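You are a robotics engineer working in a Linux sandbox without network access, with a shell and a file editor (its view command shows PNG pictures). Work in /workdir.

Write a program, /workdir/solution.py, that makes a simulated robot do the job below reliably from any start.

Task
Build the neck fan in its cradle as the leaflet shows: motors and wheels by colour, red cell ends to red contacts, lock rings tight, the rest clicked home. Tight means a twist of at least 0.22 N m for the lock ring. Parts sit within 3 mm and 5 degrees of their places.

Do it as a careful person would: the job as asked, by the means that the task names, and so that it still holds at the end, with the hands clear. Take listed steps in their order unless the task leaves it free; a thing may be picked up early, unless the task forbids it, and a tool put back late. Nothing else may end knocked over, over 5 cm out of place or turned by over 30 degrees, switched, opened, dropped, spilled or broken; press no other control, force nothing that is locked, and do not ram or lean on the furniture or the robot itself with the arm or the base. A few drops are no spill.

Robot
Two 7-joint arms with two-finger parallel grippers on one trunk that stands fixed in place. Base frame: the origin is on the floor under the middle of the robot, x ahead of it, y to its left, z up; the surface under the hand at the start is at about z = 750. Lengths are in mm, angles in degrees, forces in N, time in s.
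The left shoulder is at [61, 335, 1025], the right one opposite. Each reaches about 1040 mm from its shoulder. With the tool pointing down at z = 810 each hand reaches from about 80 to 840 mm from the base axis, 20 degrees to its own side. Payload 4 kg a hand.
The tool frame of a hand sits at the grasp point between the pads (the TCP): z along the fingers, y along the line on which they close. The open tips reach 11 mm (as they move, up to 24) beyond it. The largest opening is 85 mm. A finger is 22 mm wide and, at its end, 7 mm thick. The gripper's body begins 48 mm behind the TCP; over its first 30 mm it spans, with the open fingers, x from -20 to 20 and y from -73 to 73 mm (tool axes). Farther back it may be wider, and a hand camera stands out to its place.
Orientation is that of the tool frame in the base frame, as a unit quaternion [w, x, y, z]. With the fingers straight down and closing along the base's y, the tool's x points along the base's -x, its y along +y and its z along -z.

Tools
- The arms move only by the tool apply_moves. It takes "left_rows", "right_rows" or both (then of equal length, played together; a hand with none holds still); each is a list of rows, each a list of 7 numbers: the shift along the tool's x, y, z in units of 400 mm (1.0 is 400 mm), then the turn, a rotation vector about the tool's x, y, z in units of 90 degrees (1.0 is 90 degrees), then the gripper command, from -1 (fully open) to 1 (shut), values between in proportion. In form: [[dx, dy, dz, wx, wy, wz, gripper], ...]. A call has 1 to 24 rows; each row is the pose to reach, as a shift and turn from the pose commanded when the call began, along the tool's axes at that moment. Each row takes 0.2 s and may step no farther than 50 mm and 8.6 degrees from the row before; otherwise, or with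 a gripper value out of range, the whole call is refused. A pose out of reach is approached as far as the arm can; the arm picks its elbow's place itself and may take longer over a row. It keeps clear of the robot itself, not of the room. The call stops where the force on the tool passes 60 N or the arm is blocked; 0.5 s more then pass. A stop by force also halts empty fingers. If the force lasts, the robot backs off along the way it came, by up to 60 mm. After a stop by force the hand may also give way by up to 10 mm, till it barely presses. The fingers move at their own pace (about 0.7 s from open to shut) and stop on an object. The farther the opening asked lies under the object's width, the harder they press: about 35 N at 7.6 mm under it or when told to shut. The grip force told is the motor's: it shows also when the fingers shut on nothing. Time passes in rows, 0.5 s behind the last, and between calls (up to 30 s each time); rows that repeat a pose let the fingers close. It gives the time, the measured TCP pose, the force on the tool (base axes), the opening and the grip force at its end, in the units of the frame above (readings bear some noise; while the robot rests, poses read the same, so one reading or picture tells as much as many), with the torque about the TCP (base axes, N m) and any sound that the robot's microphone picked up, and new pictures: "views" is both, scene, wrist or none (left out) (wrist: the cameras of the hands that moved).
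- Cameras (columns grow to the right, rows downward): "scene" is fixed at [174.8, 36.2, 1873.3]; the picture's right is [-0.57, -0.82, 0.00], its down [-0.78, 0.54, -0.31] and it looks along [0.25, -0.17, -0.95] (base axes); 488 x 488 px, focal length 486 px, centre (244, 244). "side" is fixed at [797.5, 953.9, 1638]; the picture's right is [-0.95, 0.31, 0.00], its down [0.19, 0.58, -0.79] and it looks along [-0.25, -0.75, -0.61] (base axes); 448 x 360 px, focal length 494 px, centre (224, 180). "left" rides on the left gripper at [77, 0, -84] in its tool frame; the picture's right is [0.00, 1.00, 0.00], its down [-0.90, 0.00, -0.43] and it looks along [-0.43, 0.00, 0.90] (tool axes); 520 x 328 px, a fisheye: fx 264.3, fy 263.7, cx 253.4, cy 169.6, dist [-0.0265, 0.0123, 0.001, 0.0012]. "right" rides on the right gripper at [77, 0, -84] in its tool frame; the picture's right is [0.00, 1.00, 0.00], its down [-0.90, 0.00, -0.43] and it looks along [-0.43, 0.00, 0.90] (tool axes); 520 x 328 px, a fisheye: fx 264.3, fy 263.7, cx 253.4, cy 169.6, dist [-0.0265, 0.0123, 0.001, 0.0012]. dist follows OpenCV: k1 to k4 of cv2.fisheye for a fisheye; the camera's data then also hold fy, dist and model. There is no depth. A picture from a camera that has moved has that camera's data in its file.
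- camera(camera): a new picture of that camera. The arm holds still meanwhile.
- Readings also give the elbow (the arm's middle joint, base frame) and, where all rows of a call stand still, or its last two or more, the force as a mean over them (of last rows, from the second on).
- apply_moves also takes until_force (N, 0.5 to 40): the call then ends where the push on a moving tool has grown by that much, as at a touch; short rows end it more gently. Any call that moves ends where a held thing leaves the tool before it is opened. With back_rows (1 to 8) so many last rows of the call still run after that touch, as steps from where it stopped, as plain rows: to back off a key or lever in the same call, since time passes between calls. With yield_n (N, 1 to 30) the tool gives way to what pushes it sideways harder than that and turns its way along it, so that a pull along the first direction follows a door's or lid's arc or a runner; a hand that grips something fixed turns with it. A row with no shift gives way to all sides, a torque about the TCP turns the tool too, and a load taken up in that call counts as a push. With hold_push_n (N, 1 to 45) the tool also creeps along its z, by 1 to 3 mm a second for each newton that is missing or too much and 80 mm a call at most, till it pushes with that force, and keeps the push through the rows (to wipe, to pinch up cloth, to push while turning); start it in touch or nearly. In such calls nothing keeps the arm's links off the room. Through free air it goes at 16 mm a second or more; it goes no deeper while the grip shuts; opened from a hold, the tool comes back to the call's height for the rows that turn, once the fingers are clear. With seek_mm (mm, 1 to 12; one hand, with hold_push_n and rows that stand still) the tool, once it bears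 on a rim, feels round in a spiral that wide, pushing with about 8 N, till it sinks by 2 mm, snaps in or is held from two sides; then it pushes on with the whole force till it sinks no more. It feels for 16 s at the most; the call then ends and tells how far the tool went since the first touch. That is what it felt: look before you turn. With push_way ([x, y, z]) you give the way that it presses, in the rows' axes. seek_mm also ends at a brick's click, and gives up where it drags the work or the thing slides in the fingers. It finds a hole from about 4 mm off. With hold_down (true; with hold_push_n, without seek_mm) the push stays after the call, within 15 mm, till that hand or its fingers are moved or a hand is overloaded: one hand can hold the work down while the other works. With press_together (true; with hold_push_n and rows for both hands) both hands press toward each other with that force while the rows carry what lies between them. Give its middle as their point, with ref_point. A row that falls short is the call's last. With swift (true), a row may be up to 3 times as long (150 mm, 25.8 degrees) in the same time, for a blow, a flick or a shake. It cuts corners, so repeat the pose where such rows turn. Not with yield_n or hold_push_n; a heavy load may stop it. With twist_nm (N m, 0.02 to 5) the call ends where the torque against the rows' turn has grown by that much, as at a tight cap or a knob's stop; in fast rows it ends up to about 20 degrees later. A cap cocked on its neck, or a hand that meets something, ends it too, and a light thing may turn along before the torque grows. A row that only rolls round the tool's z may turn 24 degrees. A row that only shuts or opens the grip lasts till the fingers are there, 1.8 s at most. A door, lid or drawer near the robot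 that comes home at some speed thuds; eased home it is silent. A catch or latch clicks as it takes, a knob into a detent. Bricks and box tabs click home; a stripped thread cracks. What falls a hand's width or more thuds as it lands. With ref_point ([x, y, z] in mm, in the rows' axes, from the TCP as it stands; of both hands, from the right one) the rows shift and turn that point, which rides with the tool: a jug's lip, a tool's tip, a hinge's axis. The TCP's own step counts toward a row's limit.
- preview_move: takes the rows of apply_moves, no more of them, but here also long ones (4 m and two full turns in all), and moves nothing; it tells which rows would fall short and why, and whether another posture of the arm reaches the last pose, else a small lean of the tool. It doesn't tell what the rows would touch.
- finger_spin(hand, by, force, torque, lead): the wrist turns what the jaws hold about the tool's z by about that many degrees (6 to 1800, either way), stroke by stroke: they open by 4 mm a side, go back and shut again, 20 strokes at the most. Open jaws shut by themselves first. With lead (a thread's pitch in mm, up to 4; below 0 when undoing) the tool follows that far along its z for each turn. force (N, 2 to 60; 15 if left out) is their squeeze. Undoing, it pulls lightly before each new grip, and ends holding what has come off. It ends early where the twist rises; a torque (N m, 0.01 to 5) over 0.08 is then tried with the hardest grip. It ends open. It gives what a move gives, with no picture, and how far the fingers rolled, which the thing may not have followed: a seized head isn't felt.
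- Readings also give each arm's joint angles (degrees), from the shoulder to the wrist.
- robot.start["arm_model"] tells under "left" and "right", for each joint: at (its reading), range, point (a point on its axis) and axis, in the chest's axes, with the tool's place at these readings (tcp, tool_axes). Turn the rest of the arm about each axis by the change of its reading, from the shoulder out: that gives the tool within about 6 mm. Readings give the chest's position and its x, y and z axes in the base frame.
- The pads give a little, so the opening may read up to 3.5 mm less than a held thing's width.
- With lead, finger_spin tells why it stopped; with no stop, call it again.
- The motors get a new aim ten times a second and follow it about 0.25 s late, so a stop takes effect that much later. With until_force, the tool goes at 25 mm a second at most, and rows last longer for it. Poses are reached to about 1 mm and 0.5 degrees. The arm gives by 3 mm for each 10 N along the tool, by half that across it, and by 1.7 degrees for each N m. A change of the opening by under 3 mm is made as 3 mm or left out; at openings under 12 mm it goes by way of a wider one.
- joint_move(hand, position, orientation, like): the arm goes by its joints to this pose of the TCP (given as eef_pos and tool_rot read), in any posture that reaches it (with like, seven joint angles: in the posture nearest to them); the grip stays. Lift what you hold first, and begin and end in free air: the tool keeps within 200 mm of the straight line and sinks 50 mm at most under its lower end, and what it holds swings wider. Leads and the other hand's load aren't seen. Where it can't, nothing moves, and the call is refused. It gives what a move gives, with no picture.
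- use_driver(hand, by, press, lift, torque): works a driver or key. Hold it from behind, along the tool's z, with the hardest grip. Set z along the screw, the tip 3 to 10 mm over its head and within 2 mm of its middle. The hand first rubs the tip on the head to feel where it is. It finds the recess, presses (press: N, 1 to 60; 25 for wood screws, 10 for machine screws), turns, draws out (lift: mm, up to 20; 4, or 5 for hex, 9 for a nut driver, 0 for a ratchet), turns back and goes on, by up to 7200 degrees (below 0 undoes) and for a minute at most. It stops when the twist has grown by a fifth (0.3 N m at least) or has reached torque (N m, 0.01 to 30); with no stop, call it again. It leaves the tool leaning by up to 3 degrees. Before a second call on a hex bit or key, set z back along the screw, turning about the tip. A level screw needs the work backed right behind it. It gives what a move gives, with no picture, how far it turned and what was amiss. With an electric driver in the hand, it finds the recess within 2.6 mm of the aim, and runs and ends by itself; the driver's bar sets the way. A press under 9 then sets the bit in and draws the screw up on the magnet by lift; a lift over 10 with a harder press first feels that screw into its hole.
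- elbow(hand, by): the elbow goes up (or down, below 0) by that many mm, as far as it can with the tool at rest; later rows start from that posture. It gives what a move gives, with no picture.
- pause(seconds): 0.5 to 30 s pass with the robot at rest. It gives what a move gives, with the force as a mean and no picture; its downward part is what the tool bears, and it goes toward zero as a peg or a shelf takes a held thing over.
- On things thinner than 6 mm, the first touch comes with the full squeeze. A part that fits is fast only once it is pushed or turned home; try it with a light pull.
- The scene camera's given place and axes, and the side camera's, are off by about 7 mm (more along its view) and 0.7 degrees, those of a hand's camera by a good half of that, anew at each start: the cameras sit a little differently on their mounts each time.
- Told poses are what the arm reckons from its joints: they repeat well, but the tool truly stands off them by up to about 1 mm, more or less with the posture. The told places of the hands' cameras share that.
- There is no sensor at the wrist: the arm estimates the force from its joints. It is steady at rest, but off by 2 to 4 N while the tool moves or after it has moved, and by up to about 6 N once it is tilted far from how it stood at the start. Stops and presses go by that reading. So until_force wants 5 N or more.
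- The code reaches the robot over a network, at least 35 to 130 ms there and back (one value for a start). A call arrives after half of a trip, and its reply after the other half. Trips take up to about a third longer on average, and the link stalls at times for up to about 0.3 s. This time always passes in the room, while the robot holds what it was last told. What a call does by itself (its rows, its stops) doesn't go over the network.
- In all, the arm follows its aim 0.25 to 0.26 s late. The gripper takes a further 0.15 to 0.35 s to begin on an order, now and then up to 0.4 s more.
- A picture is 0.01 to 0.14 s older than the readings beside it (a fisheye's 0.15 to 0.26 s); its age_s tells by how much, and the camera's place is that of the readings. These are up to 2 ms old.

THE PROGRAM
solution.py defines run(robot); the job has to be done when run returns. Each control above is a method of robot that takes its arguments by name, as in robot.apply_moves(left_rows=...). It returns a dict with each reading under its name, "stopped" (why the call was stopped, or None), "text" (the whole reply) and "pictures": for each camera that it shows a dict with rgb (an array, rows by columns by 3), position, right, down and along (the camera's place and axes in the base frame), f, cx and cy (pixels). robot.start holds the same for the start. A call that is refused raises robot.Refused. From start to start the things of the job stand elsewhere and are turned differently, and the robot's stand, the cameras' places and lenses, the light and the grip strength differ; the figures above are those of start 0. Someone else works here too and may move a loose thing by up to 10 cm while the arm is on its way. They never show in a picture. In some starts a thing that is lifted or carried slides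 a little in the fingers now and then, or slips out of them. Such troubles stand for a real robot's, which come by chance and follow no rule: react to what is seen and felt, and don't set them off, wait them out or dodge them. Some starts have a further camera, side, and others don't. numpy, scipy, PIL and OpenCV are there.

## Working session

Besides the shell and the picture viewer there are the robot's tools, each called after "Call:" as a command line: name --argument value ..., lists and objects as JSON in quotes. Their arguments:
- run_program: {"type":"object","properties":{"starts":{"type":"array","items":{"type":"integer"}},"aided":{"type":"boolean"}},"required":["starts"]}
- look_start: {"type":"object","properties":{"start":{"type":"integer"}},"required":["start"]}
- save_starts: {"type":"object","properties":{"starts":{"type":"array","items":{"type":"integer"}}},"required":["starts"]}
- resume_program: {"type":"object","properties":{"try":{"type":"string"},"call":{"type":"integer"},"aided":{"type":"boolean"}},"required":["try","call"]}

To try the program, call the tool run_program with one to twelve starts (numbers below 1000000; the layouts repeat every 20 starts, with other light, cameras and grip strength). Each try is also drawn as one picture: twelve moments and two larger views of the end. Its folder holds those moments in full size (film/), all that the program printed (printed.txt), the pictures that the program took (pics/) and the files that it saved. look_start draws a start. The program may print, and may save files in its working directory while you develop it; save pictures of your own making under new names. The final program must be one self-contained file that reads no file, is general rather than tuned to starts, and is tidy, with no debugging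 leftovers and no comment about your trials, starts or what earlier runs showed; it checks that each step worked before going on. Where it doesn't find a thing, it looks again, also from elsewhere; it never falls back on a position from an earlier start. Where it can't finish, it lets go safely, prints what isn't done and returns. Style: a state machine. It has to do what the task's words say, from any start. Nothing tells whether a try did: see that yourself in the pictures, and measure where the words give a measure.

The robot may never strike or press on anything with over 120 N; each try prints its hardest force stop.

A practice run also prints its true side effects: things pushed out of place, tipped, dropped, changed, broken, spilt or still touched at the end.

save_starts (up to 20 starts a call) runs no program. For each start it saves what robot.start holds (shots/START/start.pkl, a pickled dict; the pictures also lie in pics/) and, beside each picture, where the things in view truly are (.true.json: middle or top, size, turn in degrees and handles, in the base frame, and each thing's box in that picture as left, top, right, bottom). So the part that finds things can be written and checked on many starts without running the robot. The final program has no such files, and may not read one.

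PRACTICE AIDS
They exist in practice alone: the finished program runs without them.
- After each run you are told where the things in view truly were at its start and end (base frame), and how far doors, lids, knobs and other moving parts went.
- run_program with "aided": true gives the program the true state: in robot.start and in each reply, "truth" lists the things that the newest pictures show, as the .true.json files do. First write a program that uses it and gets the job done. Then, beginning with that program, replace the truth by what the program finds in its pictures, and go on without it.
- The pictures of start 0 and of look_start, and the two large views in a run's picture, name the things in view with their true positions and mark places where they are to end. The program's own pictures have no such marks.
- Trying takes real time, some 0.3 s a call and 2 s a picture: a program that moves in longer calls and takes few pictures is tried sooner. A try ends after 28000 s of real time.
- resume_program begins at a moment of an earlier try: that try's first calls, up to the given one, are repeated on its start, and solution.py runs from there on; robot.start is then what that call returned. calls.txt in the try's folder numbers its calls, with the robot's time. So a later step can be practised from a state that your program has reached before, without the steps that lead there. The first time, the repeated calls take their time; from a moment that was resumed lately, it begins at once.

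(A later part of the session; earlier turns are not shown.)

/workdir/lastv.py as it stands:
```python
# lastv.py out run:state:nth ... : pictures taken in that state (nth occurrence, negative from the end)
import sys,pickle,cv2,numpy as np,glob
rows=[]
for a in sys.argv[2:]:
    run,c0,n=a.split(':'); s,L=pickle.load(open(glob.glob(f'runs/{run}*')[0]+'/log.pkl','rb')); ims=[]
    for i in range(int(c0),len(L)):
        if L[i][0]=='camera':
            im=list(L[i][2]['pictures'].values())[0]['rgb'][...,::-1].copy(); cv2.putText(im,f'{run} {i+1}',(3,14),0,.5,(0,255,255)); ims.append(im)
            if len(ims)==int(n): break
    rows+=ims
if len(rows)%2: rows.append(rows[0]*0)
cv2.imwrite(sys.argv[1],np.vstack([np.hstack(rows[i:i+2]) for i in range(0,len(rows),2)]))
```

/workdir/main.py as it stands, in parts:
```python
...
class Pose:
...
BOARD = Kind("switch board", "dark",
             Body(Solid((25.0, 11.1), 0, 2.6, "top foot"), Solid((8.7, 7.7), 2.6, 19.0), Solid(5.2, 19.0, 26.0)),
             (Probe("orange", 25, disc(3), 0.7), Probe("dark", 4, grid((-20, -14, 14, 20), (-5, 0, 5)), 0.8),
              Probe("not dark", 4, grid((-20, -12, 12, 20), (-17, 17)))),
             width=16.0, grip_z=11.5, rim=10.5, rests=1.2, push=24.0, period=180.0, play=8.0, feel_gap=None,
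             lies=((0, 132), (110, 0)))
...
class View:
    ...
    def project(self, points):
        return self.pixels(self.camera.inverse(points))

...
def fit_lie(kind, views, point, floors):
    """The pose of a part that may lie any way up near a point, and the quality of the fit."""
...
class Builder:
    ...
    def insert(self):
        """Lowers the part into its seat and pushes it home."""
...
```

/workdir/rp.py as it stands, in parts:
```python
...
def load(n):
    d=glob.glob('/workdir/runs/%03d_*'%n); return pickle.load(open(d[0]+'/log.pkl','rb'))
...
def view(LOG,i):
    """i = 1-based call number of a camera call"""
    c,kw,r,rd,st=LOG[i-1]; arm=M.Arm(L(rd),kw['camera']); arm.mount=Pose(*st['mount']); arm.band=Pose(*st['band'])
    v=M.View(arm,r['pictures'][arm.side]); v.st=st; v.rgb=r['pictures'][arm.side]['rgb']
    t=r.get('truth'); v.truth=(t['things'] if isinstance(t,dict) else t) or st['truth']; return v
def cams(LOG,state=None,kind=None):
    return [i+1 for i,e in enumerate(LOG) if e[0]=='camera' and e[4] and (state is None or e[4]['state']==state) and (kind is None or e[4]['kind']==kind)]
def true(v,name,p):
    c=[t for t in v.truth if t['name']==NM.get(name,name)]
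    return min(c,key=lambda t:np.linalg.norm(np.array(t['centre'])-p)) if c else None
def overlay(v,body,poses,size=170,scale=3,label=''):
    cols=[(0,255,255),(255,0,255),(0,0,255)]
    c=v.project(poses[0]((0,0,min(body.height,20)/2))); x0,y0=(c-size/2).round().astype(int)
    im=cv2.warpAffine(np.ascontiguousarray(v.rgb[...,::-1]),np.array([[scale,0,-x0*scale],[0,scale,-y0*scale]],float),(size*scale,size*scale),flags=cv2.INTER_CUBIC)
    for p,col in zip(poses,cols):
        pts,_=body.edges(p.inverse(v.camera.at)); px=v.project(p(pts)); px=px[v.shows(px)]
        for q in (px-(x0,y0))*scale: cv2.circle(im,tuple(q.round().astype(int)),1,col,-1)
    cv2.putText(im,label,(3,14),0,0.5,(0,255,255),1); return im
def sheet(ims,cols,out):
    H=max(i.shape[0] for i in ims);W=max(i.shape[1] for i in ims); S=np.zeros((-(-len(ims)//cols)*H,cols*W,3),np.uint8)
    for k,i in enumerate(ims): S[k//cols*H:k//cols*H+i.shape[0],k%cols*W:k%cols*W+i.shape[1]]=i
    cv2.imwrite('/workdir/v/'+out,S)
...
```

```bash
cd /workdir; for s in 20 21 22 24 30 33 35 37 38; do python3 swiv.py 029_start$s | tail -3 | cut -c1-160; done; cat swiv.py | head -20; cat rp.py | head -40
```

```text
029_start20 left 4:1/6 6:0/20 8:0/22 10:0/37 12:2/34 14:3/23 16:11/60 18:18/60 20:24/61 22:3/59 24:-3/59 161:1/6 163:1/19 165:1/22 167:1/37 169:3/34 171:3/24 18
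029_start20 right 28:5/12 30:10/24 32:10/27 34:8/23 36:7/20 38:1/6 40:6/38 42:13/39 44:21/41 46:-2/38 48:-8/39 50:1/15 52:2/26 55:-1/2 57:-0/10 59:1/21 65:-2/33
029_start21 left 5:0/6 7:-0/20 9:-0/22 11:1/26 13:1/24 15:2/12 17:8/45 19:16/46 21:23/48 23:-1/44 25:-8/44 130:-0/6 132:-2/20 134:-2/22 136:-1/26 138:-0/23 140:
029_start21 right 29:-3/6 31:-5/19 33:-7/23 35:-8/29 37:-8/26 39:-6/15 41:-18/50 43:-9/48 45:-1/47 47:-25/51 50:-11/48 52:2/26 54:2/34 60:3/38 84:-0/42 86:1/49 
029_start22 left 5:1/7 7:2/20 9:3/22 11:3/26 13:4/24 15:3/12 17:10/45 19:19/47 22:14/46 24:-10/45 26:-17/46 85:-22/48 87:-23/56 94:-9/65 155:-4/20 157:-4/28 163
029_start22 right 30:-3/6 32:-6/20 34:-8/23 36:-9/29 38:-10/26 40:-7/15 42:-19/50 44:-11/49 46:-3/48 48:-28/52 51:-15/49 53:-1/27 55:-0/35 61:-1/38 120:-5/20 12
029_start24 left 5:1/6 7:2/19 9:2/22 11:3/29 13:4/26 15:4/14 17:12/49 19:20/50 21:27/52 23:4/48 25:-3/48 227:-0/33 229:-0/42 235:-1/52 281:6/37 283:7/47 289:19/
029_start24 right 29:-3/7 31:-6/20 33:-7/23 35:-8/27 37:-9/24 39:-6/12 41:-18/48 43:-9/44 45:-1/44 47:-24/48 50:-14/45 52:3/27 54:3/37 60:-2/36 82:-5/41 84:-6/4
029_start30 left 5:1/6 7:-0/19 9:-0/22 11:1/28 13:2/26 15:2/14 17:9/49 19:17/50 21:24/52 23:0/48 25:-7/48 96:0/6 98:-2/19 100:-2/22 102:-1/28 104:0/26 106:1/14 
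029_start30 right 29:-3/7 31:-7/21 33:-7/23 35:-8/27 37:-9/24 39:-6/12 41:-17/46 43:-8/45 45:-2/44 47:-26/48 50:-14/45 52:-0/23 54:1/31 60:-2/35 82:-6/50 84:-7/
029_start33 left 5:1/6 7:2/19 9:3/22 11:4/30 13:5/27 15:4/16 17:12/49 19:20/50 21:27/52 23:4/48 25:-3/48 66:1/6 68:0/18 70:0/22 72:1/29 74:3/26 76:3/16 92:17/46
029_start33 right 29:-6/8 31:-13/22 33:-15/26 35:-15/28 37:-15/25 39:-9/13 41:-25/48 43:-17/46 45:-10/45 48:-18/46 50:-25/48 52:-4/21 54:-4/30 79:-0/7 81:1/20 8
029_start35 left 5:2/6 7:2/19 9:3/22 11:4/29 13:5/26 15:4/15 17:12/50 19:20/50 21:27/52 23:4/48 25:-3/48 97:1/6 99:0/19 101:0/22 103:1/29 105:2/26 107:2/15 144:
029_start35 right 29:-6/9 31:-12/22 33:-15/26 35:-15/28 37:-15/25 39:-9/13 41:-25/48 43:-17/46 45:-9/45 48:-18/46 50:-25/48 52:-12/41 54:-13/49 60:-15/51 83:-12
029_start37 left 5:0/6 7:-2/19 9:-3/22 11:-3/33 13:-1/30 15:0/19 17:6/53 19:14/54 21:21/55 23:-2/53 25:-8/53 191:0/5 193:-2/19 195:-2/22 197:-2/32 199:-0/30 201
029_start37 right 29:-3/10 31:-8/22 33:-9/26 35:-8/24 37:-9/22 39:-5/9 41:-16/43 43:-8/41 45:-1/41 48:-13/42 50:-20/44 52:-4/14 54:-4/24 60:-8/35 82:-11/60 84:-
029_start38 left 5:7/10 7:15/24 9:16/27 11:16/27 13:17/24 15:9/11 18:14/43 20:22/44 23:6/42 25:-17/42 27:-24/44 92:-11/32 94:-12/40 105:-3/8 107:-10/22 109:-9/2
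029_start38 right 31:-3/6 33:-5/19 35:-5/22 37:-8/32 39:-9/29 41:-7/18 43:-18/54 45:-9/53 47:-3/52 49:-27/56 51:-33/57 53:-9/30 55:-11/38 58:-9/21 60:-7/31 62:-
import pickle,glob,sys,numpy as np
from scipy.spatial.transform import Rotation as R
def swivel(rd,side):
    S=np.array([60,330*(1 if side=='left' else -1),1025.]); z=R.from_quat(np.roll(rd[side+'_tool_rot'],-1)).as_matrix()[:,2]; W=np.array(rd[side+'_eef_pos'])-309.5*z-S; E=np.array(rd[side+'_elbow'])-S
    n=W/np.linalg.norm(W); u=np.array([0,0,1.])-n[2]*n; u/=np.linalg.norm(u); return np.degrees(np.arctan2(E@np.cross(u,n),E@u))
if __name__=='__main__':
  for p in sys.argv[1:]:
    for d in sorted(glob.glob(f'/workdir/runs/{p}*')):
        s,L=pickle.load(open(d+'/log.pkl','rb'))
        for side in ('left','right'):
            o=[f"{i+1}:{swivel(e[3],side):.0f}/{e[3][side+'_joint angles'][1]:.0f}" for i,e in enumerate(L) if e[0]=='camera' and e[1]['camera']==side]
            print(d[-11:],side,' '.join(o[:60]))
"""offline helpers: rebuild views from a run's log, draw overlays"""
import sys,pickle,glob,os,numpy as np,cv2
sys.path.insert(0,'/workdir')
import main as M
from main import Pose
np.set_printoptions(precision=2,suppress=True,linewidth=150)
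K={k.name:k for k in M.KINDS}
NM={'red wheel':'red blower wheel','blue wheel':'blue blower wheel','cell':'battery cell'}
def load(n):
    d=glob.glob('/workdir/runs/%03d_*'%n); return pickle.load(open(d[0]+'/log.pkl','rb'))
class L:
    def __init__(s,rd): s.readings=rd
def view(LOG,i):
    """i = 1-based call number of a camera call"""
    c,kw,r,rd,st=LOG[i-1]; arm=M.Arm(L(rd),kw['camera']); arm.mount=Pose(*st['mount']); arm.band=Pose(*st['band'])
    v=M.View(arm,r['pictures'][arm.side]); v.st=st; v.rgb=r['pictures'][arm.side]['rgb']
    t=r.get('truth'); v.truth=(t['things'] if isinstance(t,dict) else t) or st['truth']; return v
def cams(LOG,state=None,kind=None):
    return [i+1 for i,e in enumerate(LOG) if e[0]=='camera' and e[4] and (state is None or e[4]['state']==state) and (kind is None or e[4]['kind']==kind)]
def true(v,name,p):
    c=[t for t in v.truth if t['name']==NM.get(name,name)]
    return min(c,key=lambda t:np.linalg.norm(np.array(t['centre'])-p)) if c else None
def overlay(v,body,poses,size=170,scale=3,label=''):
    cols=[(0,255,255),(255,0,255),(0,0,255)]
    c=v.project(poses[0]((0,0,min(body.height,20)/2))); x0,y0=(c-size/2).round().astype(int)
    im=cv2.warpAffine(np.ascontiguousarray(v.rgb[...,::-1]),np.array([[scale,0,-x0*scale],[0,scale,-y0*scale]],float),(size*scale,size*scale),flags=cv2.INTER_CUBIC)
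    for p,col in zip(poses,cols):
        pts,_=body.edges(p.inverse(v.camera.at)); px=v.project(p(pts)); px=px[v.shows(px)]
        for q in (px-(x0,y0))*scale: cv2.circle(im,tuple(q.round().astype(int)),1,col,-1)
    cv2.putText(im,label,(3,14),0,0.5,(0,255,255),1); return im
def sheet(ims,cols,out):
    H=max(i.shape[0] for i in ims);W=max(i.shape[1] for i in ims); S=np.zeros((-(-len(ims)//cols)*H,cols*W,3),np.uint8)
    for k,i in enumerate(ims): S[k//cols*H:k//cols*H+i.shape[0],k%cols*W:k%cols*W+i.shape[1]]=i
    cv2.imwrite('/workdir/v/'+out,S)
def relog(n):
    """replays a run's replies through the present program, to add snapshots"""
    import dev; start,LOG=load(n); it=iter(LOG)
    class R:
        class Refused(Exception): pass
        def __getattr__(s,name): return lambda **k: next(it)[2]
```

```bash
cd /workdir; cat > /tmp/b1.py <<'E'
import sys; sys.path.insert(0,'/workdir')
from rp import *
s,LOG=pickle.load(open('/workdir/runs/029_start20/log.pkl','rb'))
c=[i for i in cams(LOG,'identify') if i>866][:3]
V=[view(LOG,i) for i in c]
pose,q=M.fit_lie(M.BOARD,V,np.array([535.,28.]),[750.])
ims=[overlay(v,M.BOARD.body,[pose],size=70,scale=5) for v in V]+[overlay(v,M.BOARD.body,[pose],size=70,scale=5)*0 for v in V]
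for k,v in enumerate(V):
    ce=v.project(pose((0,0,10))); x0,y0=(ce-35).round().astype(int)
    ims[3+k]=cv2.resize(np.uint8(255*(v.rgb[y0:y0+70,x0:x0+70,::-1]/255.)**.6),None,fx=5,fy=5,interpolation=cv2.INTER_CUBIC)
c=cams(LOG,'inspect','switch board')[-2:]+cams(LOG,'align','switch board')[-1:]
for i in c:
    v=view(LOG,i); p=Pose(*v.st['pose']) if v.st['state']=='inspect' else v.hand@Pose(*v.st['held'])
    ce=v.project(p((0,0,10))); x0,y0=(ce-58).round().astype(int); y0=min(y0,328-116)
    ims.append(cv2.resize(np.uint8(255*(v.rgb[y0:y0+116,x0:x0+116,::-1]/255.)**.6),None,fx=3,fy=3,interpolation=cv2.INTER_CUBIC))
sheet(ims,3,'a.png'); print(true(V[0],'switch board',pose.at))
E
python3 /tmp/b1.py
```

```text
{'name': 'switch board', 'centre': [533.0, 30.0, 759.0], 'size': [50.0, 22.0, 28.0], 'yaw': -173.0, 'tilt': 100, 'foot_top_z': [746.0, 772.0]}
```

View /workdir/v/a.png

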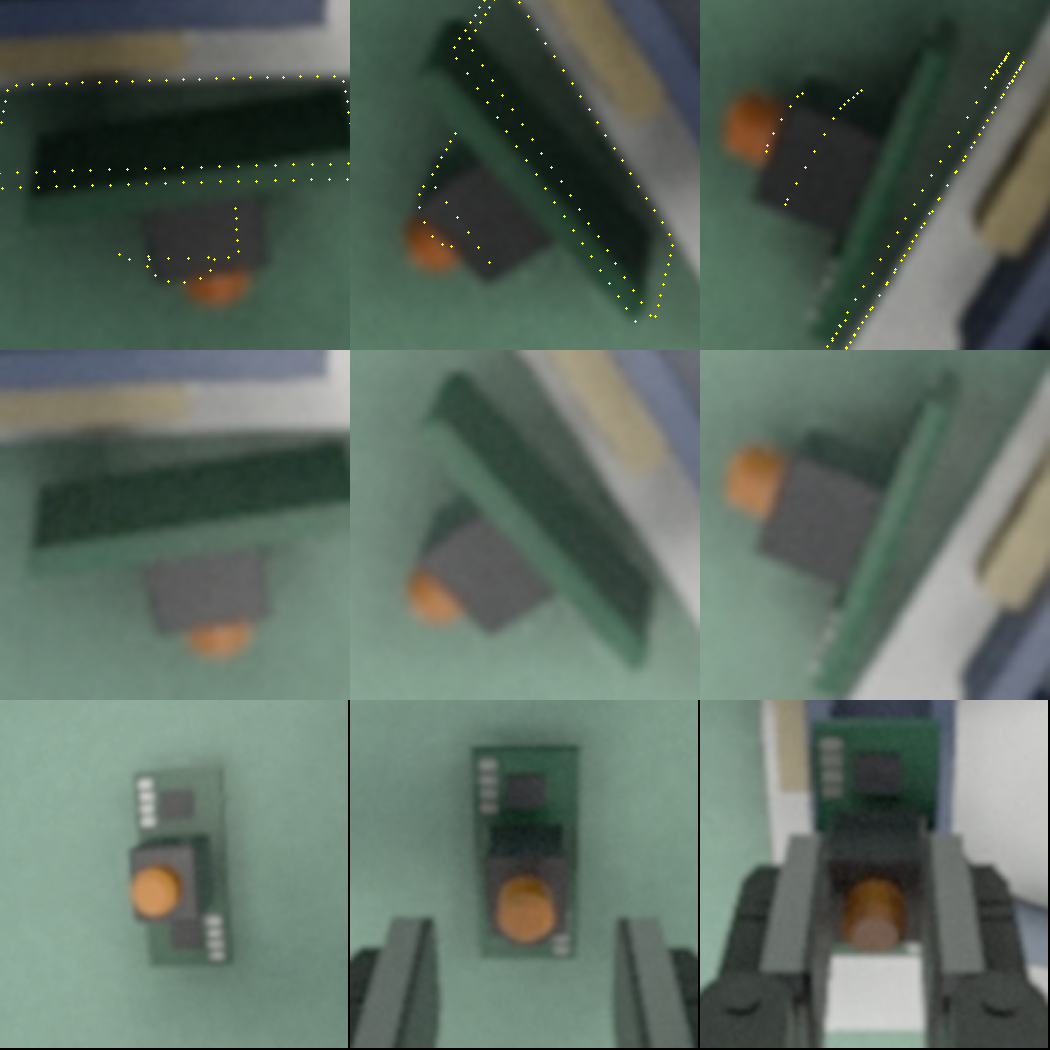

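```bash
cd /workdir; cp -r src bak/src_ctx4
cat > /tmp/b2.py <<'E'
import sys; sys.path.insert(0,'/workdir')
from rp import *
s,LOG=pickle.load(open('/workdir/runs/029_start30/log.pkl','rb'))
ims=[]
for i in cams(LOG,'identify')[:2]:
    v=view(LOG,i); b=v.arm.band
    xs,ys=np.meshgrid(np.arange(-90,90,.36),np.arange(130,20,-.36)); P=b(np.dstack([xs,ys,np.full(xs.shape,9.)]))
    im=cv2.remap(np.ascontiguousarray(v.rgb[...,::-1]),v.project(P).astype(np.float32),None,cv2.INTER_CUBIC)
    a=np.radians(np.arange(0,181,6))
    for r in (68-9,68+9):
        for x,y in zip(r*np.cos(a),40+r*np.sin(a)): cv2.circle(im,(int((x+90)/.36),int((130-y)/.36)),1,(0,255,255),-1)
    ims.append(im)
sheet(ims,2,'a.png')
E
python3 /tmp/b2.py
```

```text
(no output)
```

View /workdir/v/a.png

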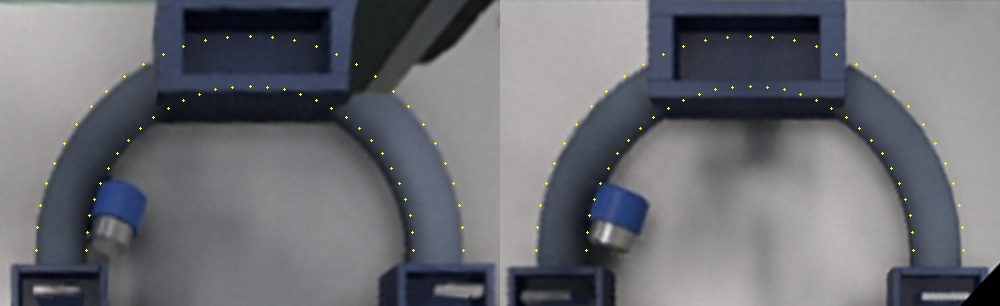

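```bash
cd /workdir; cat > /tmp/b3.py <<'E'
import sys; sys.path.insert(0,'/workdir')
from rp import *
s,LOG=pickle.load(open('/workdir/runs/029_start38/log.pkl','rb'))
f=cams(LOG,'survey'); f=f[:6]+f[11:17]; h=[i for i in cams(LOG,'hunt') if i>693][:12]
ims=[]
for k in (4,10):
  for i in (f[k],h[k]):
    v=view(LOG,i); b=view(LOG,h[k]).arm.band; v.arm.mount=view(LOG,h[k]).arm.mount
    xs,ys=np.meshgrid(np.arange(-120,120,.9),np.arange(70,-130,-.9)); P=b(np.dstack([xs,ys,np.full(xs.shape,4.)]))
    ims.append(cv2.remap(np.ascontiguousarray(v.rgb[...,::-1]),v.project(P).astype(np.float32),None,cv2.INTER_CUBIC))
sheet(ims,4,'a.png')
E
python3 /tmp/b3.py
```

```text
(no output)
```

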